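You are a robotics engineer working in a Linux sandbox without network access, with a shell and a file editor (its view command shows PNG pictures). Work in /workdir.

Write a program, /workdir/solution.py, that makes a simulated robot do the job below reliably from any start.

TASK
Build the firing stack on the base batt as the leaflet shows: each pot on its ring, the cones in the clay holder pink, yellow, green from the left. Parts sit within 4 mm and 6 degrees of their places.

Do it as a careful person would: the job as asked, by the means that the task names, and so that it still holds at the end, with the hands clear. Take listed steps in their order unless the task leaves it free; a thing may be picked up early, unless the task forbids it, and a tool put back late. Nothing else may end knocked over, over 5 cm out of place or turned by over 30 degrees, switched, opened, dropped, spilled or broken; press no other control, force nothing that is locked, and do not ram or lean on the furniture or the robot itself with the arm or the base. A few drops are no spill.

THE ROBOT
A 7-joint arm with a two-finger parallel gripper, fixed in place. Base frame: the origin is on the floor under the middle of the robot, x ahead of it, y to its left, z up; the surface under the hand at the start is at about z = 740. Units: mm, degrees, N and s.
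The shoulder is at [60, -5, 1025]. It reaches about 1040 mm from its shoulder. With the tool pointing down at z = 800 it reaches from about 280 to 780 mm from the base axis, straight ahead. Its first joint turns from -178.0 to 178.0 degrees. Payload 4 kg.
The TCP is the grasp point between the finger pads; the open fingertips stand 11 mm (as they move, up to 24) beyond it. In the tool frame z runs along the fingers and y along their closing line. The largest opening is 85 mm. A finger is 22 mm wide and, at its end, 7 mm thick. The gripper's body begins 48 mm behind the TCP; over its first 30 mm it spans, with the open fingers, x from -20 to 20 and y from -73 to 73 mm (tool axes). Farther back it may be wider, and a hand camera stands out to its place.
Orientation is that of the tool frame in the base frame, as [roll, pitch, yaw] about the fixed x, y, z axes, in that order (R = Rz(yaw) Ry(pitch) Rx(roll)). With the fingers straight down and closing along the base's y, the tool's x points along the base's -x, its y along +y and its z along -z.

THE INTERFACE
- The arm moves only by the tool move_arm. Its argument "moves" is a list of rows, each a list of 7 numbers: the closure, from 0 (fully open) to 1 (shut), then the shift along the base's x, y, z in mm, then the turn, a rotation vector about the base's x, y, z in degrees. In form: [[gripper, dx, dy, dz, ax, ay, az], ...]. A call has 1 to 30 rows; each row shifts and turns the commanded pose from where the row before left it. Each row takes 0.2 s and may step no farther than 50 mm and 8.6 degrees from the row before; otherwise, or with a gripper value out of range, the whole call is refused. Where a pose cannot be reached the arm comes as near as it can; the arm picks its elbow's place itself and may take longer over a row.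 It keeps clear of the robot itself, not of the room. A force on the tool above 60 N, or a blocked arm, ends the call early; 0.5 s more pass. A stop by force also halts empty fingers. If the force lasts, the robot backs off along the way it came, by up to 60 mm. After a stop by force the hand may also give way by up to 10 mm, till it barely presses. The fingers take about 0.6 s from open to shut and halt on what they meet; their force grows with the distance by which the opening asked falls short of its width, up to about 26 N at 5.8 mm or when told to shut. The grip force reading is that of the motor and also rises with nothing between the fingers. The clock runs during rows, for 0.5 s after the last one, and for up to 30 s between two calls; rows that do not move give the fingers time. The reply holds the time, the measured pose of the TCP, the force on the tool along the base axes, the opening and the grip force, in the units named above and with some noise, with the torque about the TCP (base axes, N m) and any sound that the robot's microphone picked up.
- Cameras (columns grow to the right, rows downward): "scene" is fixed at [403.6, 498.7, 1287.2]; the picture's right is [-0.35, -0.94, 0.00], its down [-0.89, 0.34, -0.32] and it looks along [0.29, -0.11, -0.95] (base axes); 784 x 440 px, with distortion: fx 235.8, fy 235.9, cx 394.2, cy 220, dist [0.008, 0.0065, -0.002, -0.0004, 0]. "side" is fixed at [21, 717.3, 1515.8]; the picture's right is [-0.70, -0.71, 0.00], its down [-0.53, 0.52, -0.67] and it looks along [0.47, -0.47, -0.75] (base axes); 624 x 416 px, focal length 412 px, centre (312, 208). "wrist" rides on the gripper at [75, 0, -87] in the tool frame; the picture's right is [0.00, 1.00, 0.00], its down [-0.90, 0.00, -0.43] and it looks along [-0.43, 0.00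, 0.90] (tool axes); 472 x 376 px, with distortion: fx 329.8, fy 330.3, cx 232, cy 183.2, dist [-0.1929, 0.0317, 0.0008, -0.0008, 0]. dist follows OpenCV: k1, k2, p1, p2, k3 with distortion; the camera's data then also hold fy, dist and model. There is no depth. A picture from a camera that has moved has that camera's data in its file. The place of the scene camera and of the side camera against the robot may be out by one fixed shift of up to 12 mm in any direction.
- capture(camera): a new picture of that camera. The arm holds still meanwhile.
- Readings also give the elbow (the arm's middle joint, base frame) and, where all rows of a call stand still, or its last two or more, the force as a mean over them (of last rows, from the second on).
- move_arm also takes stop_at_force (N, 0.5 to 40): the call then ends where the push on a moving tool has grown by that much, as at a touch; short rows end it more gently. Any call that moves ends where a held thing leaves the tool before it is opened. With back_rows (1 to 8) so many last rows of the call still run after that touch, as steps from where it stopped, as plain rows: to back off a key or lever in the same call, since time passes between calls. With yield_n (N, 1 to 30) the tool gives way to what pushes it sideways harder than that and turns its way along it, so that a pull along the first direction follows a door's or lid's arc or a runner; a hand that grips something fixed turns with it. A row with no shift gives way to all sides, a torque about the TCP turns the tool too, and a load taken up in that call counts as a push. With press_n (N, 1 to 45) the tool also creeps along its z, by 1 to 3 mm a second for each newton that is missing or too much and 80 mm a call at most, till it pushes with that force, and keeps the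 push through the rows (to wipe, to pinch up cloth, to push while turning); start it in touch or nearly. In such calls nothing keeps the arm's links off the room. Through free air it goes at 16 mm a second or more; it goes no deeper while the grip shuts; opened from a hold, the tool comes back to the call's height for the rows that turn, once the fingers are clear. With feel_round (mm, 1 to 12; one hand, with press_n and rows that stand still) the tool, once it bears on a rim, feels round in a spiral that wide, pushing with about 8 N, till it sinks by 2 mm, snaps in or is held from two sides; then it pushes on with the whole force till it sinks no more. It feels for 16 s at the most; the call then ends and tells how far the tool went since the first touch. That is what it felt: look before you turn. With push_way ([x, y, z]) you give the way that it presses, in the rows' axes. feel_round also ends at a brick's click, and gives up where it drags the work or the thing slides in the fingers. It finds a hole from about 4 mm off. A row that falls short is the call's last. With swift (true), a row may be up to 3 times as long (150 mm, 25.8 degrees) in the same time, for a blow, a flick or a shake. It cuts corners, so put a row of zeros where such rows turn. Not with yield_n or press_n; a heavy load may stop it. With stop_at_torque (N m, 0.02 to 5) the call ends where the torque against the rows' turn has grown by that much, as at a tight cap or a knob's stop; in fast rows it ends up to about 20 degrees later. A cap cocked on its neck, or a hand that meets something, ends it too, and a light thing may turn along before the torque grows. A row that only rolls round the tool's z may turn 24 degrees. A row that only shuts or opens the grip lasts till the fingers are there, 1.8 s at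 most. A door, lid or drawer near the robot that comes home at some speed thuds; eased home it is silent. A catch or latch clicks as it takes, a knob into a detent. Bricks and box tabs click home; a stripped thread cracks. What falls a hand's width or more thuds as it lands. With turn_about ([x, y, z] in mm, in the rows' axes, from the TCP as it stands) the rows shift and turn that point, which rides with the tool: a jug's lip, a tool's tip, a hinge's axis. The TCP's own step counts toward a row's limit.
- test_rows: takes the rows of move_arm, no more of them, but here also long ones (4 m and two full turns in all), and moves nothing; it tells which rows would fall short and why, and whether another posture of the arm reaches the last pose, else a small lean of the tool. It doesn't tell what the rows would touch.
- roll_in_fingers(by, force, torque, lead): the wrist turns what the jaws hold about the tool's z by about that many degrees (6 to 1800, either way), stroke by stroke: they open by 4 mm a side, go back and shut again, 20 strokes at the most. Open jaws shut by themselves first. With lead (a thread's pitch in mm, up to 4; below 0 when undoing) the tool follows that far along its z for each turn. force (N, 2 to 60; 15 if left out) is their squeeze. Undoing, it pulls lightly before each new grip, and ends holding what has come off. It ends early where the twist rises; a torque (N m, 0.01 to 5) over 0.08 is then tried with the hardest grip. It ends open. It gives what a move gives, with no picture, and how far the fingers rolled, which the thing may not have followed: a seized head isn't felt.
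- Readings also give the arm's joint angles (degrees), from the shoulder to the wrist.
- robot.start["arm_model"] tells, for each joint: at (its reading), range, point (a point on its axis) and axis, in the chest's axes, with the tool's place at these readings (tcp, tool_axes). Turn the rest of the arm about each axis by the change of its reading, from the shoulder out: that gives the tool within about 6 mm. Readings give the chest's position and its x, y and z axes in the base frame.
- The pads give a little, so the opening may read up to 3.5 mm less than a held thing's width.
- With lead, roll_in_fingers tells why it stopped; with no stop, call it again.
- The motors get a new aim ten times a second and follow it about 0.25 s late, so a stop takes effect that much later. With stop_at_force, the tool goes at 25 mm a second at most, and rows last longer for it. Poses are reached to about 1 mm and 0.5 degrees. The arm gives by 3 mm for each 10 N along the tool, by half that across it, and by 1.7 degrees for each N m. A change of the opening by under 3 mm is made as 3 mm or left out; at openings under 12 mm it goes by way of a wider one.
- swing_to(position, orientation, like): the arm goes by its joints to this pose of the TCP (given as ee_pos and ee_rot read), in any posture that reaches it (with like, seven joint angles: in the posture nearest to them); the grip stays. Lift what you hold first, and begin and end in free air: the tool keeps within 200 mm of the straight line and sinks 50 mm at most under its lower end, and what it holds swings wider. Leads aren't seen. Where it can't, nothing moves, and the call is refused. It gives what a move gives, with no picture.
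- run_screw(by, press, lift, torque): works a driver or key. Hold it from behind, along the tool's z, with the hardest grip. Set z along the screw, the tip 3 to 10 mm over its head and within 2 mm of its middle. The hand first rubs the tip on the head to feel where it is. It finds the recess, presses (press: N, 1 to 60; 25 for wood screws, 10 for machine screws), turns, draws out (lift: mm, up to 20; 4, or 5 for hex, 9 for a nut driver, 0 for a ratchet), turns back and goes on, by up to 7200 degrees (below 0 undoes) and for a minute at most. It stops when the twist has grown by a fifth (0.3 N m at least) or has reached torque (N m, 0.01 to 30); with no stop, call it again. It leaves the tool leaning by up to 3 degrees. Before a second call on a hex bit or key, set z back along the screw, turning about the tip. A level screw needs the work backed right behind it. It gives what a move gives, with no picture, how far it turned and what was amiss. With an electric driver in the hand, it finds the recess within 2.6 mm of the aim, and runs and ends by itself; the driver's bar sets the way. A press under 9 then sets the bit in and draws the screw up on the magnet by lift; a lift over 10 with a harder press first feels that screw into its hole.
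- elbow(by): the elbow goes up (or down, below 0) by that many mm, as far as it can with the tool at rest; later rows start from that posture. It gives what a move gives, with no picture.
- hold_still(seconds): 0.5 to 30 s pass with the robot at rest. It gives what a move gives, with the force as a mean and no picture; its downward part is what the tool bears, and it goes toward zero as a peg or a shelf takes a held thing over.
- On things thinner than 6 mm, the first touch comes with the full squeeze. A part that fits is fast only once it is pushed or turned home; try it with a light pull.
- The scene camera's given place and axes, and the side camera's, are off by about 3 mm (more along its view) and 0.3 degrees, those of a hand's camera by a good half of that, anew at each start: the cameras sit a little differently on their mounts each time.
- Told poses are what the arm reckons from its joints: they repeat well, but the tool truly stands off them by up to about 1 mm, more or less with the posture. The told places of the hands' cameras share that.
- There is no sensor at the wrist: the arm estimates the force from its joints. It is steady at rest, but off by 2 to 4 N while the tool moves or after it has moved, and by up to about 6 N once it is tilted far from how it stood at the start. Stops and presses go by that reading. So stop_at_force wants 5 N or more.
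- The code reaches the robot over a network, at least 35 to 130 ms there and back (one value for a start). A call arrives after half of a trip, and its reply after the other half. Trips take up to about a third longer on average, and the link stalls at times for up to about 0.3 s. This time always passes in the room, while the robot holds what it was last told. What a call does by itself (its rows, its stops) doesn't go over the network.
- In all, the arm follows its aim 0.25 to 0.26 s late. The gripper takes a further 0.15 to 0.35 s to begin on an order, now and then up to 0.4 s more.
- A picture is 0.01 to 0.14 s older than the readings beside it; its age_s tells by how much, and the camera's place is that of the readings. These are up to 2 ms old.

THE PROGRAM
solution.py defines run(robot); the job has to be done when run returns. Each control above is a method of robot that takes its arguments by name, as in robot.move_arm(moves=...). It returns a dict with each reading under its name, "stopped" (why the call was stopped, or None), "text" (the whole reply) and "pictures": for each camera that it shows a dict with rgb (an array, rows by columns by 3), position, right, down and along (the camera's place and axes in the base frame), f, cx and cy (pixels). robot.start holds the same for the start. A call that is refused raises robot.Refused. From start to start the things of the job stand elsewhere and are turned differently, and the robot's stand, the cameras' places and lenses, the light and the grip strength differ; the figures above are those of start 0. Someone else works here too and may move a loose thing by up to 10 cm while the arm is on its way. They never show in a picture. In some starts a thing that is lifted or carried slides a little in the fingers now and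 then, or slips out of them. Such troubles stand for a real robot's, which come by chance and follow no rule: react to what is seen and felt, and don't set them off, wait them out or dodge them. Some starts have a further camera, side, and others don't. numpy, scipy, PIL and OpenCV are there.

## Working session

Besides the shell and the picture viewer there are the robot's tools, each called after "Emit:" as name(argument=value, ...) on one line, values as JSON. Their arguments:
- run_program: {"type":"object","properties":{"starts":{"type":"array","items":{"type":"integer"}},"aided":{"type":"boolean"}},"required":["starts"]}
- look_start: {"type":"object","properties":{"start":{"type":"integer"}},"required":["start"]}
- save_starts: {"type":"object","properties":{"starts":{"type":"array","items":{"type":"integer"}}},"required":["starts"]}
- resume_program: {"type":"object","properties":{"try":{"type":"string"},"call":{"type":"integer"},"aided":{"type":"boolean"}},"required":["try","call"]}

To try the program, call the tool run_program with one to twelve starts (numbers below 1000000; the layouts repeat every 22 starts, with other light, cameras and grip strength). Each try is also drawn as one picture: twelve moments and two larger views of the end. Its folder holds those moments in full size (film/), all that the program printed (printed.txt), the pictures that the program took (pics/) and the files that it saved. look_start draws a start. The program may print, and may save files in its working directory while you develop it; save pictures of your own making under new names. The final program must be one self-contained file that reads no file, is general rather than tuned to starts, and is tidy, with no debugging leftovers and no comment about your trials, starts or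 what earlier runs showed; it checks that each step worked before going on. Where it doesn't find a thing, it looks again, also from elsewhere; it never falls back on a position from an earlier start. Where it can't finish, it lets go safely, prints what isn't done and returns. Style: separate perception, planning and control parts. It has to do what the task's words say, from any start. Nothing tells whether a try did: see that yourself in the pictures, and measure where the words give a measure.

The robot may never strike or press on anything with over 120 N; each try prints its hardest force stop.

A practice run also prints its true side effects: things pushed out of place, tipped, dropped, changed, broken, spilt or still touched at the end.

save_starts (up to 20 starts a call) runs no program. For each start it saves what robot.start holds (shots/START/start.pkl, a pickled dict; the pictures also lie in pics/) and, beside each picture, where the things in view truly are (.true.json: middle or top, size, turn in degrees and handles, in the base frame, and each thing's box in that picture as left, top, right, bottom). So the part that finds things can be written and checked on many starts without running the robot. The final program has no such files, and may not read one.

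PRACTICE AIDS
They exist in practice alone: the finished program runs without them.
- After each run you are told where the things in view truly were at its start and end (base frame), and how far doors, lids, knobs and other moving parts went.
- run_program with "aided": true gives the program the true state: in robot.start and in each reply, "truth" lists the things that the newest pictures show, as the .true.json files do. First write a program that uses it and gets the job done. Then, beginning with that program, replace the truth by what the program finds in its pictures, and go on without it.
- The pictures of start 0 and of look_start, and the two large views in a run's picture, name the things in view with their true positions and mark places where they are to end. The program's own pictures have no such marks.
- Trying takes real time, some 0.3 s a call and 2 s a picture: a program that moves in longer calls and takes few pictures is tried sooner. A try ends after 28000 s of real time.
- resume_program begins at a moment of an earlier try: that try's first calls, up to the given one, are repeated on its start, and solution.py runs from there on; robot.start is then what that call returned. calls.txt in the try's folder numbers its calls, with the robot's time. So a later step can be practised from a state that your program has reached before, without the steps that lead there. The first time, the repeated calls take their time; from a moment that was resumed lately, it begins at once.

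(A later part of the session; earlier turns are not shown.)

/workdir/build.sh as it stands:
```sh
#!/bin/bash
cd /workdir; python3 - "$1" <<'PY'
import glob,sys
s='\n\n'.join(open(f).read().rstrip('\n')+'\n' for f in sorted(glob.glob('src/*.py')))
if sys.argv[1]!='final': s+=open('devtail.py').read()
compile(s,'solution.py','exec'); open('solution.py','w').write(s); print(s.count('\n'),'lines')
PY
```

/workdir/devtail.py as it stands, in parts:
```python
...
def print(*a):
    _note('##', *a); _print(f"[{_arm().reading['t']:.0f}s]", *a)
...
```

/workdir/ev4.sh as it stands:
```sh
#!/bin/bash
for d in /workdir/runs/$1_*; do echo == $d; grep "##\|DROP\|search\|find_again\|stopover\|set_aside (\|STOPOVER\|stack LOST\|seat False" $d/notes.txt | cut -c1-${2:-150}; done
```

```bash
cd /workdir; sed -n 300,530p src/g_builder.py; cat devtail.py
```

```text
                self.set_aside(self.taken_from)
        except Setback:
            if self.load:
                drop = self.load.surface[:, 2].min() - self.scene.table + 10
                self.arm.follow([shifted(self.arm.aim, -drop * UP)], step=4, stop_at_force=TOUCH)
                self.scene.forget(self.load)
                self.release()


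# ======================================================================================
# Control: building the stack
# ======================================================================================

TRIES_PER_STEP, SETBACKS_IN_ALL = 7, 20


class Builder:
    """Works through the leaflet's steps, and goes back to any part that does not sit right."""

    def __init__(self, robot):
        self.scout = Scout(robot)
        self.handler, self.scene = Handler(self.scout), self.scout.scene
        self.parts = {}   # the part that each step uses, by the step's name
        self.done = set()
        self.tries = collections.Counter()

    @property
    def open_steps(self):
        return [step for step in STEPS if step.name not in self.done]

    @property
    def exposed_steps(self):
        """The finished steps whose parts no shelf covers, latest first."""
        finished = [step for step in reversed(STEPS) if step.name in self.done]
        return list(itertools.takewhile(lambda step: step.kind is not SHELF, finished)) or finished[:1]

    @property
    def stack(self):
        return [self.parts["batt"]] + [self.parts[step.name] for step in STEPS if step.name in self.done]

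    def part_for(self, step):
        if step.name not in self.parts:
            spare = [part for part in self.scene.parts if part.kind is step.kind and part not in self.parts.values()]
            self.parts[step.name] = spare[0] if spare else Part(step.kind, self.parts["batt"].pose)
        return self.parts[step.name]

    def place_of(self, step):
        """Where a step's part belongs: between its place on the batt and that on its own base."""
        batt, base = self.parts["batt"].pose, self.parts[step.base]
        on_batt = batt @ pose(step.on_batt)
        on_base = base.kind.nearest_twin(base.pose, batt) @ pose(step.place)
        return between(on_batt, on_base, step.follow)

    def locate(self, step, view):
        """The step's place, after the stack has been measured in this view."""
        if not self.scene.track_together(self.stack, [view]):
            raise Setback("the stack is not where it was")
        base = self.parts[step.base]
        if base.kind is not BATT and self.scene.plain_views(base, [view]):
            self.scene.track(base, [view], SETTLED, 2)
        elif base.kind is HOLDER:  # no search: half hidden, it looks much like its outline on the batt
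            self.scene.track(base, [view], SETTLED)
        return self.place_of(step)

    def sits_right(self, step, slack=0.0):
        """Whether a step's part is well inside the tolerance; the margin narrows with each try."""
        shift = min(step.leeway + 0.4 * (self.tries[step] - 1) + slack, 3.4)
        turn = 12 if step.kind in CONES else 4.5  # a cone's turn is hard to see, and is set by its socket
        return agrees(step.kind, self.parts[step.name].pose, self.place_of(step), shift, turn, height=3.5)

    def resting_on(self, step):
        return [later for later in STEPS if later.base == step.name and later.name in self.done]

    def reopen(self, step):
        for later in self.resting_on(step):
            self.reopen(later)
        self.done.discard(step.name)

    def loose_parts(self, apart_from=None):
        fixed = [apart_from, *self.stack]
        return [part for part in self.scene.parts if part not in fixed and part.kind is not STAND]

    def strays(self):
        """The loose parts on or over the batt that are in the next step's way: a shelf alone, or else all, top down."""
        step, frame = self.open_steps[0], inverse(self.parts["batt"].pose)
        wanted = self.part_for(step)
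        loose = self.loose_parts(wanted if step.kind is not SHELF or self.sits_right(step, slack=2) else None)
        over = [part for part in loose
                if (np.abs(apply(frame @ part.pose, part.kind.shape.core)) < BATT_SHAPE.box[1])[:, :2].all(1).any()]
        over.sort(key=lambda part: -part.surface[:, 2].max())
        return [part for part in over if part.kind is SHELF][:1] or over

    def put_aside(self, part):
        """Moves a part to a free spot. Returns whether there was a grasp for that."""
        grasp = self.handler.approach(part, None, self.loose_parts(part))
        if grasp:
            self.done -= {name for name in self.done if self.parts[name] is part}
            self.handler.move_aside(part, grasp)
        return grasp is not None

    def make_room(self, part):
        """Puts aside the nearest neighbour of a part that the hand cannot get at. Returns whether there was one."""
        topmost = [self.parts[step.name] for step in self.exposed_steps if not self.resting_on(step)]
        gaps = {other: other.gap(part.surface).min() for other in self.loose_parts(part) + topmost}
        near = [other for other in sorted(gaps, key=gaps.get) if gaps[other] < 55 and other.kind is not SHELF]
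        return any(map(self.put_aside, near))

    def find_lost(self):
        """Looks for the parts that went missing, latest first; those that sit right count as done again."""
        lost = [step for step in STEPS if step.name in self.parts and self.parts[step.name] not in self.scene.parts]
        found = [step for step in reversed(lost) if self.scout.find_again(self.parts[step.name], self.place_of(step))]
        for step in reversed(found):
            if step.kind is not SHELF and step.base in {"batt", *self.done} and self.sits_right(step, slack=0.5):
                self.done.add(step.name)

    def clear_batt(self):
        """Finds what went astray and takes it off the stack."""
        for _ in range(6):
            self.find_lost()
            strays = self.strays()
            if not strays:
                return
            moved_off = [stray for stray in strays if self.put_aside(stray)]
            if not moved_off and not self.make_room(strays[0]):
                self.scene.forget(strays[0])
                raise Setback(f"the {strays[0].kind.name} cannot be taken off the stack")
            if strays[0].kind is SHELF:
                self.inspect()

    def build(self, step):
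        """Brings a step's part to its place, by way of the bare table where one grasp cannot do it."""
        handler, part = self.handler, self.part_for(step)
        for _ in range(7):
            grasp = handler.approach(part, self.place_of(step), self.loose_parts(part))
            if not grasp:
                self.make_room(part)
                self.scene.forget(part)
                raise Setback(f"no grasp suits the {part.kind.name}")
            if self.sits_right(step, slack=-0.5):
                return
            if not grasp.stopover:
                break
            handler.move_aside(part, grasp)
        else:
            raise Setback(f"the {part.kind.name} does not come to lie within reach")
        handler.take(part, grasp)
        handler.carry(grasp.goal, step.entry + LIFT)
        if not handler.seat(functools.partial(self.locate, step), step.entry):
            self.scout.planner.failed.append(grasp.goal @ grasp.grip)
            raise Setback(f"the {step.name} does not go home")
        view = handler.release()
        self.locate(step, view)
        if self.scene.track(part, [view], SET_DOWN, 3) < CONFIRMED or not self.sits_right(step):
            raise Setback(f"the {step.name} does not sit right")

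    def find_stack(self):
        """Finds the batt anew, and moves the models of all that stands on it along."""
        batt, *carried = self.stack
        before = batt.pose
        self.scene.parts = [part for part in self.scene.parts if part not in carried]
        if not self.scout.find_again(batt, before):
            self.scene.parts.append(batt)
        for part in carried:
            part.pose = batt.pose @ inverse(before) @ part.pose
        self.scene.parts += carried

    def measure_stack(self):
        """Looks at the stack from both sides and follows it, also where it has been moved. Returns the views."""
        for _ in range(2):
            heights = [part.middle[2] for part in self.stack]
            middle = np.append(self.parts["batt"].middle[:2], (min(heights) + max(heights)) / 2)
            views = self.scout.look_at(middle, 290, (105, 255), tilt=20)
            if self.scene.track_together(self.stack, views) or self.scene.track_together(self.stack[:1], views):
                break
            self.find_stack()
        return views

    def inspect(self):
        """Reopens the steps of uncovered parts that are out of place, or that the views do not bear out."""
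        views, doubted, shaken = self.measure_stack(), [], set()
        from_close_by = {part: part.pose for part in self.stack}
        for part in self.stack:
            self.scene.track(part, views, SETTLED, 2 if part.kind is HOLDER else 0)
        for step in self.exposed_steps:
            part = self.parts[step.name]
            plain = self.scene.plain_views(part, views)
            trusted = self.scene.track(part, plain, SET_DOWN, 3) > CLEAR if plain else step.name not in shaken
            if not trusted and not self.resting_on(step):
                doubted.append(part)
            if part in doubted or not self.sits_right(step, slack=1.2):
                print(f"Inspection: the {step.name} is {'in doubt' if part in doubted else 'out of place'}.")
                self.reopen(step)
                shaken.add(step.base)
        for part in doubted:
            self.scene.forget(part)
        for part in self.stack:
            part.pose = from_close_by[part]

    def advance(self):
        """Does the first open step. Inspects the stack once the holder is full, and before and after each shelf."""
        self.clear_batt()
        step = self.open_steps[0]
        self.tries[step] += 1
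        self.build(step)
        self.done.add(step.name)
        if step.kind is CONES[-1] or SHELF in [following.kind for following in [step] + self.open_steps[:1]]:
            self.inspect()

    def run(self):
        self.parts["batt"], setbacks = self.scout.survey(), 0
        while self.open_steps and self.tries[self.open_steps[0]] < TRIES_PER_STEP and setbacks < SETBACKS_IN_ALL:
            try:
                self.advance()
            except Setback as setback:
                print(f"Setback: {setback}.")
                setbacks += 1
                self.handler.put_back()
                self.find_lost()
                self.inspect()


def run(robot):
    builder = Builder(robot)
    try:
        builder.run()
    except Setback as setback:
        print(setback)
    missing = ", ".join(step.name for step in builder.open_steps)
    print(f"Not done: {missing}." if missing else "The stack is built.")


# ---------------- development logging (not part of the final program)
import pickle as _pk, sys as _sys, traceback as _tb, time as _time
_LOG = dict(views=[], tracks=[], moves=[], notes=[]); _B = []
_print = print
def _arm(): return _B[0].scout.arm
def _note(*a):
    _LOG['notes'].append(f"{_arm().reading['t']:6.1f} v{len(_LOG['views'])-1:<3d} " + ' '.join(map(str, a)))
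def print(*a):
    _note('##', *a); _print(f"[{_arm().reading['t']:.0f}s]", *a)
def _f(a, n=1): return '(' + ' '.join(f'{x:.{n}f}' for x in np.ravel(a)) + ')'
_vi = View.__init__
def _vinit(self, picture, tool, opening, eye):
    _vi(self, picture, tool, opening, eye); self.index = len(_LOG['views'])
    _LOG['views'].append(dict(picture=picture, tool=tool, opening=opening, eye=(eye.mount, eye.zoom, eye.table_warmth), truth=_arm().reading.get('truth'), by=_sys._getframe(2).f_code.co_name,
                              parts=[(p.kind.name, p.pose) for p in _B[0].scene.parts], t=_arm().reading['t']))
View.__init__ = _vinit
_tr = Scene.track
def _track(self, part, views, spreads, *a, **k):
    p0 = part.pose; s = _tr(self, part, views, spreads, *a, **k); D = part.pose @ inverse(p0); by = _sys._getframe(1).f_code.co_name
    _LOG['tracks'].append(dict(view=views[0].index, kind=part.kind.name, before=p0, after=part.pose, support=s, by=by, spreads=spreads))
    if by not in ('is_gone', 'inspect') or by == 'inspect' and spreads != SETTLED or by == 'is_gone' and s < CONFIRMED:
        _note('  track', by, part.kind.name, 'ok' if s > CONFIRMED else 'LOST', f's{s:.2f} d', _f(part.pose[:3, 3] - p0[:3, 3]), _f(turn_of(D)))
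    return s
Scene.track = _track
_th = Scene.track_held
def _theld(self, part, view, *a):
    p0 = part.pose; m0 = part.middle; s = _th(self, part, view, *a)
    _LOG['tracks'].append(dict(view=view.index, kind=part.kind.name, before=p0, after=part.pose, support=s, by='sight', spreads=IN_HAND))
    _note('  held', part.kind.name, f's{s:.2f} d', _f(part.middle - m0), _f(turn_of(part.pose @ inverse(p0))), 'w', _arm().width); return s
Scene.track_held = _theld
_rf = refine
def refine(group, *a, **k):
    s = _rf(group, *a, **k); _LOG['last'] = s; return s
_tt = Scene.track_together
def _ttrack(self, group, views):
    p0 = group[0].pose; _LOG['last'] = -1; ok = _tt(self, group, views); p = group[0].pose
    _note('  stack', 'ok' if ok else 'LOST', f"s{_LOG['last']:.2f} d", _f(p[:3, 3] - p0[:3, 3]), _f(turn_of(p @ inverse(p0)))); return ok
Scene.track_together = _ttrack
_sd = Arm.send
def _send(self, poses, **o):
    ok = _sd(self, poses, **o); r = self.reading
    _LOG['moves'].append(dict(target=poses[-1], tool=self.tool, ok=ok, reading={k: v for k, v in r.items() if k not in ('pictures', 'truth')}, options=o, n=len(poses)))
    heard = [l for l in r['text'].split('\n') if 'sound' in l or 'heard' in l]
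    if not ok or heard: _note('  move', 'ok' if ok else 'STOP', str(r['stopped'])[:48], 'left', _f(poses[-1][:3, 3] - self.tool[:3, 3]), 'F', _f(r['ft_force']), 'w', r['width'], heard or '', *(('q', _f(r['joint angles'], 0)) if not r['stopped'] else ()))
    return ok
Arm.send = _send
def _wrap(cls, name, show):
    f = getattr(cls, name)
    def g(self, *a, **k):
        t = _time.process_time(); r = f(self, *a, **k); _note(name, show(self, r, *a), f'[{_time.process_time() - t:.0f}s cpu]' if _time.process_time() - t > 6 else ''); return r
    setattr(cls, name, g)
def _err(b, step):
    p = b.parts[step.name].pose; e = inverse(step.kind.nearest_twin(b.place_of(step), p)) @ p; return step.name + ' ' + _f(e[:3, 3]) + _f(turn_of(e))
_wrap(Scout, 'survey', lambda b, r: f"{len(b.scene.parts)} table {b.scene.table:.1f} zoom {b.scene.eye.zoom:.4f} lacking {[k.name for k in b.scene.lacking()]} spots {len(b.scene.spots)}")
_wrap(Handler, 'take', lambda b, r, part, g: f"{part.kind.name} w {b.arm.width} cost {g.cost:.1f} lean {180 - tilt_of(g.grip):.0f} polar {_f(b.scout.kinematics.polar(b.arm.tool)[:4], 0)} q {_f(b.arm.reading['joint angles'], 0)}" + ' STOPOVER' * g.stopover)
_wrap(Handler, 'drag', lambda b, r, part, g: f"{part.kind.name} {_f(g.goal[:3, 3])} F {_f(b.arm.reading['ft_force'])}")
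_wrap(Handler, 'seat', lambda b, r, *a: f"{r}")
_wrap(Handler, 'set_aside', lambda b, r, p: f"{_f(p[:3, 3], 0)} tilt {tilt_of(p):.0f}")
_wrap(Scout, 'verify', lambda b, r, p, g: f"{p.kind.name} s{r[0]:.2f} " + (f"{_f(r[1][:3, 3])} tilt {tilt_of(r[1]):.0f} yaw {yaw_of(r[1]):.0f}" if r[1] is not None else ''))
_wrap(Scene, 'examine', lambda b, r, part, v: f"{part.kind.name} s{r:.2f} {_f(part.middle)} tilt {tilt_of(part.pose):.0f}")
_wrap(Builder, 'make_room', lambda b, r, part: part.kind.name)
_wrap(Builder, 'build', lambda b, r, step: f"{_err(b, step)}")
_sr = Builder.sits_right
def _sits(self, step, slack=0.0):
    r = _sr(self, step, slack)
    if slack == 1.2: _note('  INSP', r, _err(self, step))
    return r
Builder.sits_right = _sits
_wrap(Builder, 'inspect', lambda b, r: f"open {len(b.open_steps)}")
_wrap(Scout, 'find_again', lambda b, r, part, *a: f"{r} {part.kind.name} {_f(part.pose[:3, 3])} tilt {tilt_of(part.pose):.0f}")
_wrap(Scene, 'search', lambda b, r, lost, c: f"{lost.kind.name} {[(_f(p[:3, 3], 0), round(tilt_of(p))) for p in r[:3]]}")
_wrap(Planner, 'stopover', lambda b, r, part, att, on: f"{part.kind.name} {r and (round(r.cost, 1), _f(r.goal[:3, 3], 0))}")
_wrap(Scout, 'unbend', lambda b, r: _f(b.arm.reading['joint angles'], 0))
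_re = Arm.raise_elbow
def _relb(self):
    r0, T0 = self.reading, self.tool; _re(self); r = self.reading
    _note('ELBOW', f"{r['t'] - r0['t']:.1f}s", _f(r0['joint angles'], 0), _f(r['joint angles'], 0), 'z', r0['elbow'][2], r['elbow'][2], 'tool', _f(self.tool[:3, 3] - T0[:3, 3]), _f(turn_of(self.tool @ inverse(T0))), 'w', r0['width'], r['width'], r['stopped'], [l for l in r['text'].split('\n') if ':' not in l][:2])
Arm.raise_elbow = _relb
_wrap(Builder, 'put_aside', lambda b, r, part: f'{r} {part.kind.name}')
_bi = Builder.__init__
def _binit(self, robot): _bi(self, robot); _B[:] = [self]
Builder.__init__ = _binit
_run = run
def run(robot):
    try:
        _run(robot)
    except Exception:
        _print(_tb.format_exc()[-900:]); _note(_tb.format_exc()); raise
    finally:
        _LOG['start'] = {k: v for k, v in robot.start.items() if k != 'pictures'}; _LOG['placed'] = {n: p.pose for n, p in _B[0].parts.items()}; _LOG['spots'] = _B[0].scene.spots
        _pk.dump(_LOG, open('log.pkl', 'wb')); open('notes.txt', 'w').write('\n'.join(_LOG['notes']) + '\n')
```

```bash
cd /workdir; ./build.sh; cp -r src src_v7; python3 -c "
for n in (4415,55002,8801,8803,8806,8810,8813,8817): print(n, n%22)"
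```

```text
2074 lines
4415 15
55002 2
8801 1
8803 3
8806 6
8810 10
8813 13
8817 17
```

Emit:
run_program(starts=[4415,55002,8801,8803,8806,8810,8813,8817], aided=true)

```text
start 4415: the program ran to its end; ended at 614 s after 389 calls; force stops 0; side effects: none; picture: runs/039_start4415/film.png
truly, at the start (base frame, mm): base batt middle [561.0, -95.0, 752.0], turned -137.0 degrees; tall kiln prop middle [674.0, -252.0, 787.0], turned 72.0 degrees; tall kiln prop middle [426.0, 15.0, 787.0], turned -128.0 degrees; tall kiln prop middle [793.0, 340.0, 787.0], turned -84.0 degrees; short kiln prop middle [359.0, -434.0, 773.0], turned 30.0 degrees; short kiln prop middle [469.0, -12.0, 773.0], turned -125.0 degrees; short kiln prop middle [433.0, -157.0, 773.0], turned -38.0 degrees; slotted shelf middle [801.0, 55.0, 762.0], turned -135.0 degrees; slotted shelf middle [467.0, -332.0, 762.0], turned -135.0 degrees; cone holder middle [601.0, -222.0, 747.0], turned -134.0 degrees; firing cone middle [663.0, -304.0, 769.0], turned -73.0 degrees; firing cone middle [732.0, -186.0, 769.0], turned 12.0 degrees; firing cone middle [813.0, -85.0, 769.0], turned -27.0 degrees; salt jar middle [879.0, 187.0, 761.0], turned 118.0 degrees; salt jar lid middle [708.0, 186.0, 753.0], turned 111.0 degrees; bud vase middle [268.0, -360.0, 773.0], turned -20.0 degrees
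truly, at the end (base frame, mm): base batt middle [561.0, -95.0, 752.0], turned -137.0 degrees; tall kiln prop middle [462.0, -109.0, 803.0], turned 83.0 degrees; tall kiln prop middle [601.0, -137.0, 803.0], turned -146.0 degrees; tall kiln prop middle [583.0, 3.0, 803.0], turned -71.0 degrees; short kiln prop middle [584.0, 3.0, 875.0], turned 91.0 degrees; short kiln prop middle [601.0, -137.0, 875.0], turned -157.0 degrees; short kiln prop middle [462.0, -109.0, 875.0], turned -25.0 degrees; slotted shelf middle [563.0, -95.0, 896.0], turned -137.0 degrees; slotted shelf middle [562.0, -95.0, 838.0], turned -137.0 degrees; cone holder middle [528.0, -60.0, 763.0], turned -137.0 degrees; firing cone middle [549.0, -35.0, 790.0], turned -18.0 degrees; firing cone middle [523.0, -59.0, 790.0], turned 103.0 degrees; firing cone middle [502.0, -79.0, 790.0], turned 103.0 degrees; salt jar middle [626.0, -68.0, 777.0], turned 59.0 degrees; salt jar lid middle [627.0, -68.0, 804.0], turned 94.0 degrees; bud vase middle [530.0, -158.0, 789.0], turned 23.0 degrees
[422s] Setback: the bowl slipped out of the fingers.
[614s] The stack is built.

start 55002: the program ran to its end; ended at 533 s after 354 calls; force stops 0; side effects: none; picture: runs/039_start55002/film.png
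truly, at the start (base frame, mm): base batt middle [555.0, -309.0, 752.0], turned -142.0 degrees; tall kiln prop middle [417.0, -272.0, 787.0], turned -147.0 degrees; tall kiln prop middle [662.0, -204.0, 787.0], turned -44.0 degrees; tall kiln prop middle [753.0, -13.0, 787.0], turned 98.0 degrees; short kiln prop middle [410.0, -416.0, 773.0], turned -77.0 degrees; short kiln prop middle [270.0, -442.0, 773.0], turned -31.0 degrees; short kiln prop middle [491.0, -192.0, 773.0], turned -121.0 degrees; slotted shelf middle [856.0, -134.0, 762.0], turned -139.0 degrees; slotted shelf middle [467.0, -561.0, 762.0], turned -140.0 degrees; cone holder middle [647.0, -496.0, 747.0], turned -40.0 degrees; firing cone middle [755.0, -428.0, 769.0], turned 25.0 degrees; firing cone middle [725.0, -259.0, 769.0], turned 147.0 degrees; firing cone middle [803.0, -363.0, 769.0], turned -121.0 degrees; salt jar middle [624.0, -113.0, 761.0], turned -132.0 degrees; salt jar lid middle [685.0, -58.0, 753.0], turned 65.0 degrees; bud vase middle [285.0, -610.0, 773.0], turned -134.0 degrees
truly, at the end (base frame, mm): base batt middle [555.0, -309.0, 752.0], turned -142.0 degrees; tall kiln prop middle [591.0, -354.0, 803.0], turned -139.0 degrees; tall kiln prop middle [455.0, -315.0, 803.0], turned -68.0 degrees; tall kiln prop middle [585.0, -213.0, 803.0], turned 76.0 degrees; short kiln prop middle [591.0, -355.0, 875.0], turned -54.0 degrees; short kiln prop middle [586.0, -213.0, 875.0], turned 6.0 degrees; short kiln prop middle [456.0, -315.0, 875.0], turned -143.0 degrees; slotted shelf middle [557.0, -310.0, 896.0], turned -143.0 degrees; slotted shelf middle [556.0, -309.0, 838.0], turned -142.0 degrees; cone holder middle [525.0, -270.0, 763.0], turned -142.0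 degrees; firing cone middle [544.0, -250.0, 790.0], turned 99.0 degrees; firing cone middle [525.0, -270.0, 790.0], turned -142.0 degrees; firing cone middle [501.0, -284.0, 790.0], turned -22.0 degrees; salt jar middle [622.0, -287.0, 777.0], turned -154.0 degrees; salt jar lid middle [623.0, -287.0, 804.0], turned 43.0 degrees; bud vase middle [518.0, -368.0, 789.0], turned -96.0 degrees
[533s] The stack is built.

start 8801: the program ran to its end; ended at 573 s after 373 calls; force stops 0; side effects: none; picture: runs/039_start8801/film.png
truly, at the start (base frame, mm): base batt middle [229.0, -507.0, 752.0], turned 170.0 degrees; tall kiln prop middle [442.0, -457.0, 787.0], turned 65.0 degrees; tall kiln prop middle [229.0, -354.0, 787.0], turned 24.0 degrees; tall kiln prop middle [279.0, -368.0, 787.0], turned 81.0 degrees; short kiln prop middle [406.0, -353.0, 773.0], turned -2.0 degrees; short kiln prop middle [-49.0, -387.0, 773.0], turned 56.0 degrees; short kiln prop middle [174.0, -360.0, 773.0], turned -17.0 degrees; slotted shelf middle [505.0, -615.0, 762.0], turned -180.0 degrees; slotted shelf middle [-5.0, -639.0, 762.0], turned 175.0 degrees; cone holder middle [177.0, -648.0, 747.0], turned 178.0 degrees; firing cone middle [283.0, -668.0, 769.0], turned 172.0 degrees; firing cone middle [379.0, -421.0, 769.0], turned -81.0 degrees; firing cone middle [323.0, -673.0, 769.0], turned 172.0 degrees; salt jar middle [472.0, -384.0, 761.0], turned 140.0 degrees; salt jar lid middle [598.0, -443.0, 753.0], turned 141.0 degrees; bud vase middle [-52.0, -490.0, 773.0], turned -161.0 degrees
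truly, at the end (base frame, mm): base batt middle [229.0, -507.0, 752.0], turned 170.0 degrees; tall kiln prop middle [320.0, -465.0, 803.0], turned 55.0 degrees; tall kiln prop middle [157.0, -436.0, 803.0], turned 14.0 degrees; tall kiln prop middle [219.0, -564.0, 803.0], turned 71.0 degrees; short kiln prop middle [157.0, -437.0, 875.0], turned -27.0 degrees; short kiln prop middle [320.0, -466.0, 875.0], turned 106.0 degrees; short kiln prop middle [219.0, -565.0, 875.0], turned -12.0 degrees; slotted shelf middle [229.0, -509.0, 896.0], turned 170.0 degrees; slotted shelf middle [229.0, -508.0, 838.0], turned 170.0 degrees; cone holder middle [237.0, -459.0, 763.0], turned 170.0 degrees; firing cone middle [268.0, -464.0, 790.0], turned 170.0 degrees; firing cone middle [240.0, -456.0, 790.0], turned -70.0 degrees; firing cone middle [211.0, -450.0, 790.0], turned -69.0 degrees; salt jar middle [290.0, -543.0, 777.0], turned 115.0 degrees; salt jar lid middle [290.0, -542.0, 804.0], turned 116.0 degrees; bud vase middle [159.0, -519.0, 789.0], turned -141.0 degrees
[354s] Setback: the dish has moved.
[573s] The stack is built.

start 8803: the program ran to its end; ended at 586 s after 378 calls; force stops 0; side effects: none; picture: runs/039_start8803/film.png
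truly, at the start (base frame, mm): base batt middle [468.0, -159.0, 752.0], turned -130.0 degrees; tall kiln prop middle [386.0, -30.0, 787.0], turned -138.0 degrees; tall kiln prop middle [667.0, 42.0, 787.0], turned 10.0 degrees; tall kiln prop middle [855.0, -4.0, 787.0], turned 115.0 degrees; short kiln prop middle [533.0, -394.0, 773.0], turned -4.0 degrees; short kiln prop middle [342.0, -281.0, 773.0], turned 108.0 degrees; short kiln prop middle [206.0, -363.0, 773.0], turned -57.0 degrees; slotted shelf middle [721.0, -77.0, 762.0], turned -135.0 degrees; slotted shelf middle [360.0, -455.0, 762.0], turned -117.0 degrees; cone holder middle [500.0, -325.0, 747.0], turned -131.0 degrees; firing cone middle [624.0, -329.0, 769.0], turned 2.0 degrees; firing cone middle [627.0, -209.0, 769.0], turned -137.0 degrees; firing cone middle [667.0, -263.0, 769.0], turned -72.0 degrees; salt jar middle [654.0, 145.0, 761.0], turned 119.0 degrees; salt jar lid middle [543.0, 93.0, 753.0], turned 150.0 degrees; bud vase middle [71.0, -448.0, 773.0], turned 112.0 degrees
truly, at the end (base frame, mm): base batt middle [469.0, -159.0, 752.0], turned -130.0 degrees; tall kiln prop middle [513.0, -197.0, 803.0], turned -163.0 degrees; tall kiln prop middle [372.0, -185.0, 803.0], turned -30.0 degrees; tall kiln prop middle [478.0, -59.0, 803.0], turned 165.0 degrees; short kiln prop middle [372.0, -185.0, 875.0], turned 1.0 degrees; short kiln prop middle [513.0, -196.0, 875.0], turned 127.0 degrees; short kiln prop middle [479.0, -59.0, 875.0], turned 8.0 degrees; slotted shelf middle [469.0, -158.0, 838.0], turned -130.0 degrees; slotted shelf middle [469.0, -159.0, 896.0], turned -130.0 degrees; cone holder middle [431.0, -127.0, 763.0], turned -130.0 degrees; firing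 cone middle [448.0, -101.0, 790.0], turned -10.0 degrees; firing cone middle [431.0, -128.0, 790.0], turned -130.0 degrees; firing cone middle [410.0, -145.0, 790.0], turned -9.0 degrees; salt jar middle [530.0, -124.0, 777.0], turned 94.0 degrees; salt jar lid middle [530.0, -124.0, 804.0], turned 125.0 degrees; bud vase middle [445.0, -225.0, 789.0], turned 177.0 degrees
[85s] Setback: the hand met something on its way to the cone holder.
[586s] The stack is built.

start 8806: the program ran to its end; ended at 527 s after 354 calls; force stops 0; side effects: none; picture: runs/039_start8806/film.png
truly, at the start (base frame, mm): base batt middle [520.0, -210.0, 752.0], turned -141.0 degrees; tall kiln prop middle [487.0, -55.0, 787.0], turned 41.0 degrees; tall kiln prop middle [676.0, 35.0, 787.0], turned -109.0 degrees; tall kiln prop middle [681.0, 113.0, 787.0], turned -78.0 degrees; short kiln prop middle [378.0, -179.0, 773.0], turned 180.0 degrees; short kiln prop middle [347.0, -261.0, 773.0], turned 60.0 degrees; short kiln prop middle [207.0, -304.0, 773.0], turned 158.0 degrees; slotted shelf middle [787.0, -73.0, 762.0], turned -148.0 degrees; slotted shelf middle [323.0, -471.0, 762.0], turned -137.0 degrees; cone holder middle [502.0, -414.0, 747.0], turned -131.0 degrees; firing cone middle [584.0, -383.0, 769.0], turned -71.0 degrees; firing cone middle [724.0, -319.0, 769.0], turned 50.0 degrees; firing cone middle [639.0, -400.0, 769.0], turned -170.0 degrees; salt jar middle [616.0, 63.0, 761.0], turned -135.0 degrees; salt jar lid middle [597.0, -53.0, 753.0], turned -135.0 degrees; bud vase middle [397.0, -315.0, 773.0], turned -135.0 degrees
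truly, at the end (base frame, mm): base batt middle [520.0, -210.0, 752.0], turned -141.0 degrees; tall kiln prop middle [550.0, -114.0, 803.0], turned 35.0 degrees; tall kiln prop middle [420.0, -217.0, 803.0], turned -145.0 degrees; tall kiln prop middle [556.0, -256.0, 803.0], turned -114.0 degrees; short kiln prop middle [551.0, -114.0, 875.0], turned -157.0 degrees; short kiln prop middle [557.0, -256.0, 875.0], turned 67.0 degrees; short kiln prop middle [420.0, -217.0, 875.0], turned -163.0 degrees; slotted shelf middle [521.0, -212.0, 896.0], turned -142.0 degrees; slotted shelf middle [521.0, -211.0, 838.0], turned -142.0 degrees; cone holder middle [489.0, -172.0, 763.0], turned -141.0 degrees; firing cone middle [512.0, -148.0, 790.0], turned -21.0 degrees; firing cone middle [484.0, -170.0, 790.0], turned 99.0 degrees; firing cone middle [466.0, -191.0, 790.0], turned -140.0 degrees; salt jar middle [587.0, -188.0, 777.0], turned -156.0 degrees; salt jar lid middle [587.0, -188.0, 804.0], turned -141.0 degrees; bud vase middle [483.0, -270.0, 789.0], turned -126.0 degrees
[527s] The stack is built.

start 8810: the program ran to its end; ended at 564 s after 376 calls; force stops 0; side effects: none; picture: runs/039_start8810/film.png
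truly, at the start (base frame, mm): base batt middle [262.0, -435.0, 752.0], turned -180.0 degrees; tall kiln prop middle [639.0, -322.0, 787.0], turned 39.0 degrees; tall kiln prop middle [651.0, -386.0, 787.0], turned 104.0 degrees; tall kiln prop middle [295.0, -324.0, 787.0], turned -84.0 degrees; short kiln prop middle [224.0, -307.0, 773.0], turned -176.0 degrees; short kiln prop middle [-67.0, -401.0, 773.0], turned 64.0 degrees; short kiln prop middle [175.0, -309.0, 773.0], turned -26.0 degrees; slotted shelf middle [584.0, -573.0, 762.0], turned -178.0 degrees; slotted shelf middle [13.0, -576.0, 762.0], turned 178.0 degrees; cone holder middle [205.0, -644.0, 747.0], turned -145.0 degrees; firing cone middle [239.0, -567.0, 769.0], turned -49.0 degrees; firing cone middle [296.0, -651.0, 769.0], turned 143.0 degrees; firing cone middle [431.0, -676.0, 769.0], turned 71.0 degrees; salt jar middle [448.0, -440.0, 761.0], turned -19.0 degrees; salt jar lid middle [578.0, -441.0, 753.0], turned -25.0 degrees; bud vase middle [-158.0, -412.0, 773.0], turned 129.0 degrees
truly, at the end (base frame, mm): base batt middle [262.0, -435.0, 752.0], turned -180.0 degrees; tall kiln prop middle [344.0, -378.0, 803.0], turned 9.0 degrees; tall kiln prop middle [180.0, -379.0, 803.0], turned 59.0 degrees; tall kiln prop middle [263.0, -494.0, 803.0], turned -99.0 degrees; short kiln prop middle [180.0, -379.0, 875.0], turned 169.0 degrees; short kiln prop middle [345.0, -379.0, 875.0], turned 124.0 degrees; short kiln prop middle [263.0, -494.0, 875.0], turned -26.0 degrees; slotted shelf middle [262.0, -436.0, 896.0], turned -180.0 degrees; slotted shelf middle [263.0, -435.0, 838.0], turned -180.0 degrees; cone holder middle [262.0, -386.0, 763.0], turned -179.0 degrees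; firing cone middle [294.0, -381.0, 790.0], turned -60.0 degrees; firing cone middle [262.0, -387.0, 790.0], turned -179.0 degrees; firing cone middle [232.0, -386.0, 790.0], turned -179.0 degrees; salt jar middle [328.0, -459.0, 777.0], turned -34.0 degrees; salt jar lid middle [329.0, -460.0, 804.0], turned -43.0 degrees; bud vase middle [196.0, -460.0, 789.0], turned 175.0 degrees
[221s] Setback: the lid has moved.
[564s] The stack is built.

start 8813: the program ran to its end; ended at 620 s after 395 calls; force stops 0; side effects: none; picture: runs/039_start8813/film.png
truly, at the start (base frame, mm): base batt middle [475.0, -193.0, 752.0], turned -133.0 degrees; tall kiln prop middle [523.0, -48.0, 787.0], turned -120.0 degrees; tall kiln prop middle [310.0, -84.0, 787.0], turned 119.0 degrees; tall kiln prop middle [580.0, 144.0, 787.0], turned -15.0 degrees; short kiln prop middle [175.0, -256.0, 773.0], turned -173.0 degrees; short kiln prop middle [140.0, -422.0, 773.0], turned 84.0 degrees; short kiln prop middle [226.0, -547.0, 773.0], turned -138.0 degrees; slotted shelf middle [719.0, -47.0, 762.0], turned -133.0 degrees; slotted shelf middle [359.0, -443.0, 762.0], turned -128.0 degrees; cone holder middle [563.0, -364.0, 747.0], turned -138.0 degrees; firing cone middle [549.0, -288.0, 769.0], turned -129.0 degrees; firing cone middle [652.0, -209.0, 769.0], turned -136.0 degrees; firing cone middle [658.0, -332.0, 769.0], turned 47.0 degrees; salt jar middle [759.0, 122.0, 761.0], turned -129.0 degrees; salt jar lid middle [435.0, 2.0, 753.0], turned -99.0 degrees; bud vase middle [177.0, -358.0, 773.0], turned -85.0 degrees
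truly, at the end (base frame, mm): base batt middle [475.0, -193.0, 752.0], turned -133.0 degrees; tall kiln prop middle [377.0, -214.0, 803.0], turned -148.0 degrees; tall kiln prop middle [491.0, -94.0, 803.0], turned 105.0 degrees; tall kiln prop middle [517.0, -233.0, 803.0], turned -52.0 degrees; short kiln prop middle [518.0, -233.0, 875.0], turned -141.0 degrees; short kiln prop middle [492.0, -95.0, 875.0], turned 146.0 degrees; short kiln prop middle [377.0, -215.0, 875.0], turned -106.0 degrees; slotted shelf middle [477.0, -195.0, 896.0], turned -134.0 degrees; slotted shelf middle [476.0, -194.0, 838.0], turned -134.0 degrees; cone holder middle [441.0, -160.0, 763.0], turned -133.0 degrees; firing cone middle [461.0, -138.0, 790.0], turned -134.0 degrees; firing cone middle [440.0, -160.0, 790.0], turned -133.0 degrees; firing cone middle [415.0, -180.0, 790.0], turned 107.0 degrees; salt jar middle [539.0, -162.0, 777.0], turned -157.0 degrees; salt jar lid middle [539.0, -162.0, 804.0], turned -112.0 degrees; bud vase middle [448.0, -257.0, 789.0], turned -54.0 degrees
[302s] Setback: the tall prop slipped out of the fingers.
[620s] The stack is built.

start 8817: the program ran to its end; ended at 587 s after 382 calls; force stops 0; side effects: none; picture: runs/039_start8817/film.png
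truly, at the start (base frame, mm): base batt middle [394.0, 329.0, 752.0], turned -35.0 degrees; tall kiln prop middle [477.0, 540.0, 787.0], turned 174.0 degrees; tall kiln prop middle [265.0, 421.0, 787.0], turned 130.0 degrees; tall kiln prop middle [133.0, 422.0, 787.0], turned 117.0 degrees; short kiln prop middle [525.0, -20.0, 773.0], turned -88.0 degrees; short kiln prop middle [513.0, 499.0, 773.0], turned -165.0 degrees; short kiln prop middle [700.0, -3.0, 773.0], turned -136.0 degrees; slotted shelf middle [324.0, 597.0, 762.0], turned -46.0 degrees; slotted shelf middle [670.0, 185.0, 762.0], turned -62.0 degrees; cone holder middle [598.0, 351.0, 747.0], turned 32.0 degrees; firing cone middle [483.0, 433.0, 769.0], turned -45.0 degrees; firing cone middle [426.0, 490.0, 769.0], turned -45.0 degrees; firing cone middle [455.0, 461.0, 769.0], turned -45.0 degrees; salt jar middle [145.0, 587.0, 761.0], turned 127.0 degrees; salt jar lid middle [280.0, 245.0, 753.0], turned -123.0 degrees; bud vase middle [420.0, 56.0, 773.0], turned -101.0 degrees
truly, at the end (base frame, mm): base batt middle [394.0, 329.0, 752.0], turned -35.0 degrees; tall kiln prop middle [429.0, 236.0, 803.0], turned 155.0 degrees; tall kiln prop middle [293.0, 329.0, 803.0], turned 125.0 degrees; tall kiln prop middle [427.0, 376.0, 803.0], turned 83.0 degrees; short kiln prop middle [294.0, 329.0, 875.0], turned -32.0 degrees; short kiln prop middle [426.0, 376.0, 875.0], turned -169.0 degrees; short kiln prop middle [429.0, 235.0, 875.0], turned -111.0 degrees; slotted shelf middle [394.0, 329.0, 896.0], turned -34.0 degrees; slotted shelf middle [394.0, 329.0, 838.0], turned -35.0 degrees; cone holder middle [367.0, 289.0, 763.0], turned -35.0 degrees; firing cone middle [342.0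, 306.0, 790.0], turned -35.0 degrees; firing cone middle [367.0, 289.0, 790.0], turned -35.0 degrees; firing cone middle [391.0, 272.0, 790.0], turned -36.0 degrees; salt jar middle [354.0, 387.0, 777.0], turned 92.0 degrees; salt jar lid middle [353.0, 386.0, 804.0], turned -113.0 degrees; bud vase middle [462.0, 311.0, 789.0], turned -76.0 degrees
[366s] Setback: the dish has moved.
[587s] The stack is built.
```

```bash
cd /workdir; python3 ev.py 039; ./ev4.sh 039 | cut -c1-220 | head -80
```

```text
039_start4415 15 slottshel1[-1.5  1.4  0. ] firincone2[-0.1  1.7  0. ] firincone1[0.9 1.4 0. ] yaw 1.0 tilt 0.0
039_start55002 15 slottshel1[-1.  2.  0.] shortprop1[-1.3  0.8  0. ] slottshel0[-0.8  0.6  0. ] yaw 1.0 tilt 0.0
039_start8801 15 slottshel1[-0.3  2.   0. ] firincone1[0.4 1.5 0. ] firincone0[-0.9  0.4  0. ] yaw 1.0 tilt 0.0
039_start8803 15 firincone0[1.4 0.3 0. ] slottshel0[-0.8 -0.6  0. ] tallprop1[-0.7 -0.6  0. ] yaw 1.0 tilt 0.0
039_start8806 15 shortprop0[-1.5  1.9  0. ] slottshel1[0.5 2.2 0. ] tallprop0[-0.7  1.3  0. ] yaw 1.0 tilt 0.0
039_start8810 15 firincone1[0.  1.6 0. ] tallprop2[-1.  1.  0.] shortprop2[-1.  1.  0.] yaw 1.0 tilt 0.0
039_start8813 15 slottshel1[0.1 2.8 0. ] shortprop0[-0.3  2.6  0. ] conehold0[-0.9  1.8  0. ] yaw 1.0 tilt 0.0
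039_start8817 15 firincone1[0.8 1.3 0. ] shortprop2[-0.7 -1.1  0. ] tallprop1[-1.   0.9  0. ] yaw 1.0 tilt 0.0
== /workdir/runs/039_start4415
 422.3 v118 ## Setback: the bowl slipped out of the fingers.
 432.1 v121 search bowl [('(242 -232 740)', 0), ('(230 -214 753)', 55), ('(257 -249 765)', 85)] [18s cpu]
 456.4 v123 find_again True bowl (242.8 -232.7 741.9) tilt 2 [18s cpu]
 614.0 v164 ## The stack is built.
== /workdir/runs/039_start55002
 532.9 v151 ## The stack is built.
== /workdir/runs/039_start8801
 354.1 v99  ## Setback: the dish has moved.
 364.1 v102 search dish [('(742 -554 740)', 0), ('(569 -632 766)', 0), ('(416 -784 740)', 0)] 
 371.0 v104 find_again True dish (740.6 -553.8 740.7) tilt 0 
 573.1 v159 ## The stack is built.
== /workdir/runs/039_start8803
  85.0 v18  ## Setback: the hand met something on its way to the cone holder.
  94.1 v21  search cone holder [('(475 -308 740)', 0), ('(494 -285 740)', 0), ('(455 -331 740)', 0)] 
 102.1 v23  find_again True cone holder (474.9 -308.4 740.4) tilt 0 
 585.8 v161 ## The stack is built.
== /workdir/runs/039_start8806
 527.3 v151 ## The stack is built.
== /workdir/runs/039_start8810
 220.9 v61  ## Setback: the lid has moved.
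 230.6 v64  search lid [('(660 -450 740)', 0)] 
 237.1 v66  find_again True lid (659.2 -449.7 740.1) tilt 0 
 563.8 v160 ## The stack is built.
== /workdir/runs/039_start8813
 302.3 v83  ## Setback: the tall prop slipped out of the fingers.
 312.4 v86  search tall prop [('(581 128 754)', 90), ('(589 50 754)', 90), ('(582 121 754)', 90)] [8s cpu]
 327.2 v88  find_again True tall prop (580.9 128.4 753.7) tilt 90 [9s cpu]
 335.9 v90  stopover tall prop (np.float64(4.4), '(650 132 740)') 
 350.0 v93  take tall prop w 26.8 cost 4.4 lean 60 polar (9 532 797 87) q (-6 51 3 85 -37 58 -52) STOPOVER 
 361.7 v95  set_aside (650 132 740) tilt 0 
 619.7 v166 ## The stack is built.
== /workdir/runs/039_start8817
 366.0 v102 ## Setback: the dish has moved.
 375.3 v105 search dish [('(97 691 740)', 0), ('(292 658 766)', 0)] 
 382.1 v107 find_again True dish (96.5 690.6 740.8) tilt 0 
 587.2 v163 ## The stack is built.
```

```bash
cd /workdir; cat ev.py; python3 ev.py 038; python3 ev.py 039 -m; python3 ev.py 038 -m
```

```text
from lab import *
NAMES={'tall kiln prop':[(*p,63) for p in PEGS],'short kiln prop':[(*p,135) for p in PEGS],'slotted shelf':[(0,0,98),(0,0,156)],'cone holder':[(*HOLDER_PLACE,23)],'salt jar':[(*RINGS[0],37)],'salt jar lid':[(*RINGS[0],64)],'bud vase':[(*RINGS[1],49)],'firing cone':[(x,y+HOLDER_PLACE[1],50) for x,y in SOCKETS]}
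def errors(truth):
    b=[t for t in truth if t['name']=='base batt'][0]; B=upright(*b['centre'][:2],740,b['yaw']); out={}
    for t in truth:
        if t['name'] in NAMES:
            c=np.array(t['centre'],float)
            if t['name']=='firing cone': c=c-2.75*heading(t['yaw']+90)
            p=apply(inverse(B),c); E=p-np.array(NAMES[t['name']]); i=np.linalg.norm(E,axis=1).argmin()
            yaw=wrap(t['yaw']-b['yaw'],120 if 'cone'==t['name'][-4:] else 360) if t['name'] in('slotted shelf','cone holder','firing cone') else 0
            out[t['name'].split()[0][:5]+t['name'].split()[-1][:4]+str(i)]=np.array([*E[i],yaw,t['tilt']])
    return out
if __name__=='__main__':
    A={}
    for d in sorted(sum([glob.glob(f'runs/{a}*') for a in sys.argv[1:] if a!='-m'],[])):
        L=runlog(d[5:]); tr=[v['truth'] for v in L['views'] if v['truth']]
        if not tr: continue
        e=errors(tr[-1]); w=sorted(e,key=lambda k:-np.linalg.norm(e[k][:3]))[:3]
        print(d[5:],len(e),' '.join(f'{k}{np.round(e[k][:3],1)}' for k in w),'yaw',max(abs(v[3]) for v in e.values()),'tilt',max(v[4] for v in e.values()))
        for k in e:
            if np.linalg.norm(e[k][:3])<6: A.setdefault(k,[]).append(e[k])
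    if '-m' in sys.argv:
        for k in sorted(A): print(k,np.mean(A[k],0)[:4],np.std(A[k],0)[:2])
038_start4404 15 firincone0[0.7 1.3 0. ] slottshel1[-0.   1.4  0. ] saltlid0[-0.3  1.3  0. ] yaw 1.0 tilt 0.0
038_start4406 15 tallprop2[ 1.7 -0.2  0. ] tallprop0[0.7 1.4 0. ] shortprop0[0.7 1.4 0. ] yaw 1.0 tilt 0.0
038_start4408 15 shortprop0[-1.2  0.9  0. ] tallprop1[-0.7 -1.   0. ] conehold0[-0.3  1.   0. ] yaw 1.0 tilt 0.0
038_start4415 15 slottshel1[-1.5  2.8  0. ] shortprop0[-0.7  2.4  0. ] saltlid0[0.2 1.8 0. ] yaw 1.0 tilt 0.0
038_start55000 15 shortprop0[0.  1.4 0. ] tallprop0[1.  0.4 0. ] shortprop1[-1.  -0.4  0. ] yaw 0.0 tilt 0.0
038_start55002 15 slottshel1[-1.  2.  0.] firincone2[-1.9  0.6  0. ] firincone1[-1.7  0.2  0. ] yaw 1.0 tilt 0.0
038_start55012 15 slottshel1[-1.1  0.9  0. ] shortprop1[-1.2 -0.2  0. ] shortprop0[-1.   0.8  0. ] yaw 1.0 tilt 0.0
038_start55017 15 firincone0[2.  0.6 0. ] firincone2[1.  1.7 0. ] firincone1[1.3 1.3 0. ] yaw 1.0 tilt 0.0
038_start66000 15 firincone0[ 1.4 -0.8  0. ] tallprop0[1.  0.4 0. ] shortprop1[-1.  -0.4  0. ] yaw 0.0 tilt 0.0
038_start66002 15 shortprop2[0.6 1.2 0. ] firincone2[0.9 0.9 0. ] conehold0[0.2 0.8 0. ] yaw 1.0 tilt 0.0
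038_start66007 15 firincone2[-2.3  0.2  0. ] slottshel1[-0.6  2.2  0. ] shortprop0[-0.2  1.9  0. ] yaw 0.0 tilt 0.0
038_start770016 15 tallprop0[-0.3 -1.2  0. ] shortprop1[-0.1  1.2  0. ] slottshel0[-0.7  0.7  0. ] yaw 1.0 tilt 0.0
039_start4415 15 slottshel1[-1.5  1.4  0. ] firincone2[-0.1  1.7  0. ] firincone1[0.9 1.4 0. ] yaw 1.0 tilt 0.0
039_start55002 15 slottshel1[-1.  2.  0.] shortprop1[-1.3  0.8  0. ] slottshel0[-0.8  0.6  0. ] yaw 1.0 tilt 0.0
039_start8801 15 slottshel1[-0.3  2.   0. ] firincone1[0.4 1.5 0. ] firincone0[-0.9  0.4  0. ] yaw 1.0 tilt 0.0
039_start8803 15 firincone0[1.4 0.3 0. ] slottshel0[-0.8 -0.6  0. ] tallprop1[-0.7 -0.6  0. ] yaw 1.0 tilt 0.0
039_start8806 15 shortprop0[-1.5  1.9  0. ] slottshel1[0.5 2.2 0. ] tallprop0[-0.7  1.3  0. ] yaw 1.0 tilt 0.0
039_start8810 15 firincone1[0.  1.6 0. ] tallprop2[-1.  1.  0.] shortprop2[-1.  1.  0.] yaw 1.0 tilt 0.0
039_start8813 15 slottshel1[0.1 2.8 0. ] shortprop0[-0.3  2.6  0. ] conehold0[-0.9  1.8  0. ] yaw 1.0 tilt 0.0
039_start8817 15 firincone1[0.8 1.3 0. ] shortprop2[-0.7 -1.1  0. ] tallprop1[-1.   0.9  0. ] yaw 1.0 tilt 0.0
budvase0 [-0.24 -0.05  0.    0.  ] [0.5  0.54]
conehold0 [0.04 0.54 0.   0.12] [0.5  0.68]
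firincone0 [ 0.07  0.69  0.   -0.12] [0.73 0.66]
firincone1 [0.33 1.01 0.   0.12] [0.44 0.6 ]
firincone2 [-0.22  0.76  0.    0.38] [0.36 0.58]
saltjar0 [0.09 0.41 0.   0.  ] [0.17 0.55]
saltlid0 [-0.24  0.4   0.    0.  ] [0.42 0.76]
shortprop0 [-0.18  0.97  0.    0.  ] [0.73 0.86]
shortprop1 [-0.67  0.17  0.    0.  ] [0.45 0.56]
shortprop2 [-0.31  0.3   0.    0.  ] [0.4  0.74]
slottshel0 [-0.44  0.56  0.   -0.25] [0.39 0.68]
slottshel1 [-0.27  1.42  0.   -0.25] [0.59 0.96]
tallprop0 [0.23 0.14 0.   0.  ] [0.52 0.71]
tallprop1 [-0.72 -0.01  0.    0.  ] [0.4  0.59]
tallprop2 [0.02 0.06 0.   0.  ] [0.69 0.45]
038_start4404 15 firincone0[0.7 1.3 0. ] slottshel1[-0.   1.4  0. ] saltlid0[-0.3  1.3  0. ] yaw 1.0 tilt 0.0
038_start4406 15 tallprop2[ 1.7 -0.2  0. ] tallprop0[0.7 1.4 0. ] shortprop0[0.7 1.4 0. ] yaw 1.0 tilt 0.0
038_start4408 15 shortprop0[-1.2  0.9  0. ] tallprop1[-0.7 -1.   0. ] conehold0[-0.3  1.   0. ] yaw 1.0 tilt 0.0
038_start4415 15 slottshel1[-1.5  2.8  0. ] shortprop0[-0.7  2.4  0. ] saltlid0[0.2 1.8 0. ] yaw 1.0 tilt 0.0
038_start55000 15 shortprop0[0.  1.4 0. ] tallprop0[1.  0.4 0. ] shortprop1[-1.  -0.4  0. ] yaw 0.0 tilt 0.0
038_start55002 15 slottshel1[-1.  2.  0.] firincone2[-1.9  0.6  0. ] firincone1[-1.7  0.2  0. ] yaw 1.0 tilt 0.0
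038_start55012 15 slottshel1[-1.1  0.9  0. ] shortprop1[-1.2 -0.2  0. ] shortprop0[-1.   0.8  0. ] yaw 1.0 tilt 0.0
038_start55017 15 firincone0[2.  0.6 0. ] firincone2[1.  1.7 0. ] firincone1[1.3 1.3 0. ] yaw 1.0 tilt 0.0
038_start66000 15 firincone0[ 1.4 -0.8  0. ] tallprop0[1.  0.4 0. ] shortprop1[-1.  -0.4  0. ] yaw 0.0 tilt 0.0
038_start66002 15 shortprop2[0.6 1.2 0. ] firincone2[0.9 0.9 0. ] conehold0[0.2 0.8 0. ] yaw 1.0 tilt 0.0
038_start66007 15 firincone2[-2.3  0.2  0. ] slottshel1[-0.6  2.2  0. ] shortprop0[-0.2  1.9  0. ] yaw 0.0 tilt 0.0
038_start770016 15 tallprop0[-0.3 -1.2  0. ] shortprop1[-0.1  1.2  0. ] slottshel0[-0.7  0.7  0. ] yaw 1.0 tilt 0.0
budvase0 [-0.43 -0.22  0.    0.  ] [0.39 0.49]
conehold0 [ 0.07  0.51  0.   -0.17] [0.57 0.58]
firincone0 [ 0.13  0.43  0.   -0.17] [0.96 0.76]
firincone1 [0.02 0.51 0.   0.08] [0.73 0.57]
firincone2 [-0.18  0.6   0.    0.  ] [0.99 0.49]
saltjar0 [0.07 0.08 0.   0.  ] [0.42 0.49]
saltlid0 [0.27 0.18 0.   0.  ] [0.4  0.87]
shortprop0 [-0.26  0.89  0.    0.  ] [0.53 0.78]
shortprop1 [-0.73  0.3   0.    0.  ] [0.34 0.66]
shortprop2 [-0.11  0.42  0.    0.  ] [0.54 0.62]
slottshel0 [-0.37  0.59  0.   -0.08] [0.42 0.51]
slottshel1 [-0.41  0.91  0.    0.  ] [0.59 0.99]
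tallprop0 [0.11 0.46 0.   0.  ] [0.57 0.64]
tallprop1 [-0.31  0.1   0.    0.  ] [0.52 0.54]
tallprop2 [ 0.27 -0.18  0.    0.  ] [0.7  0.48]
```

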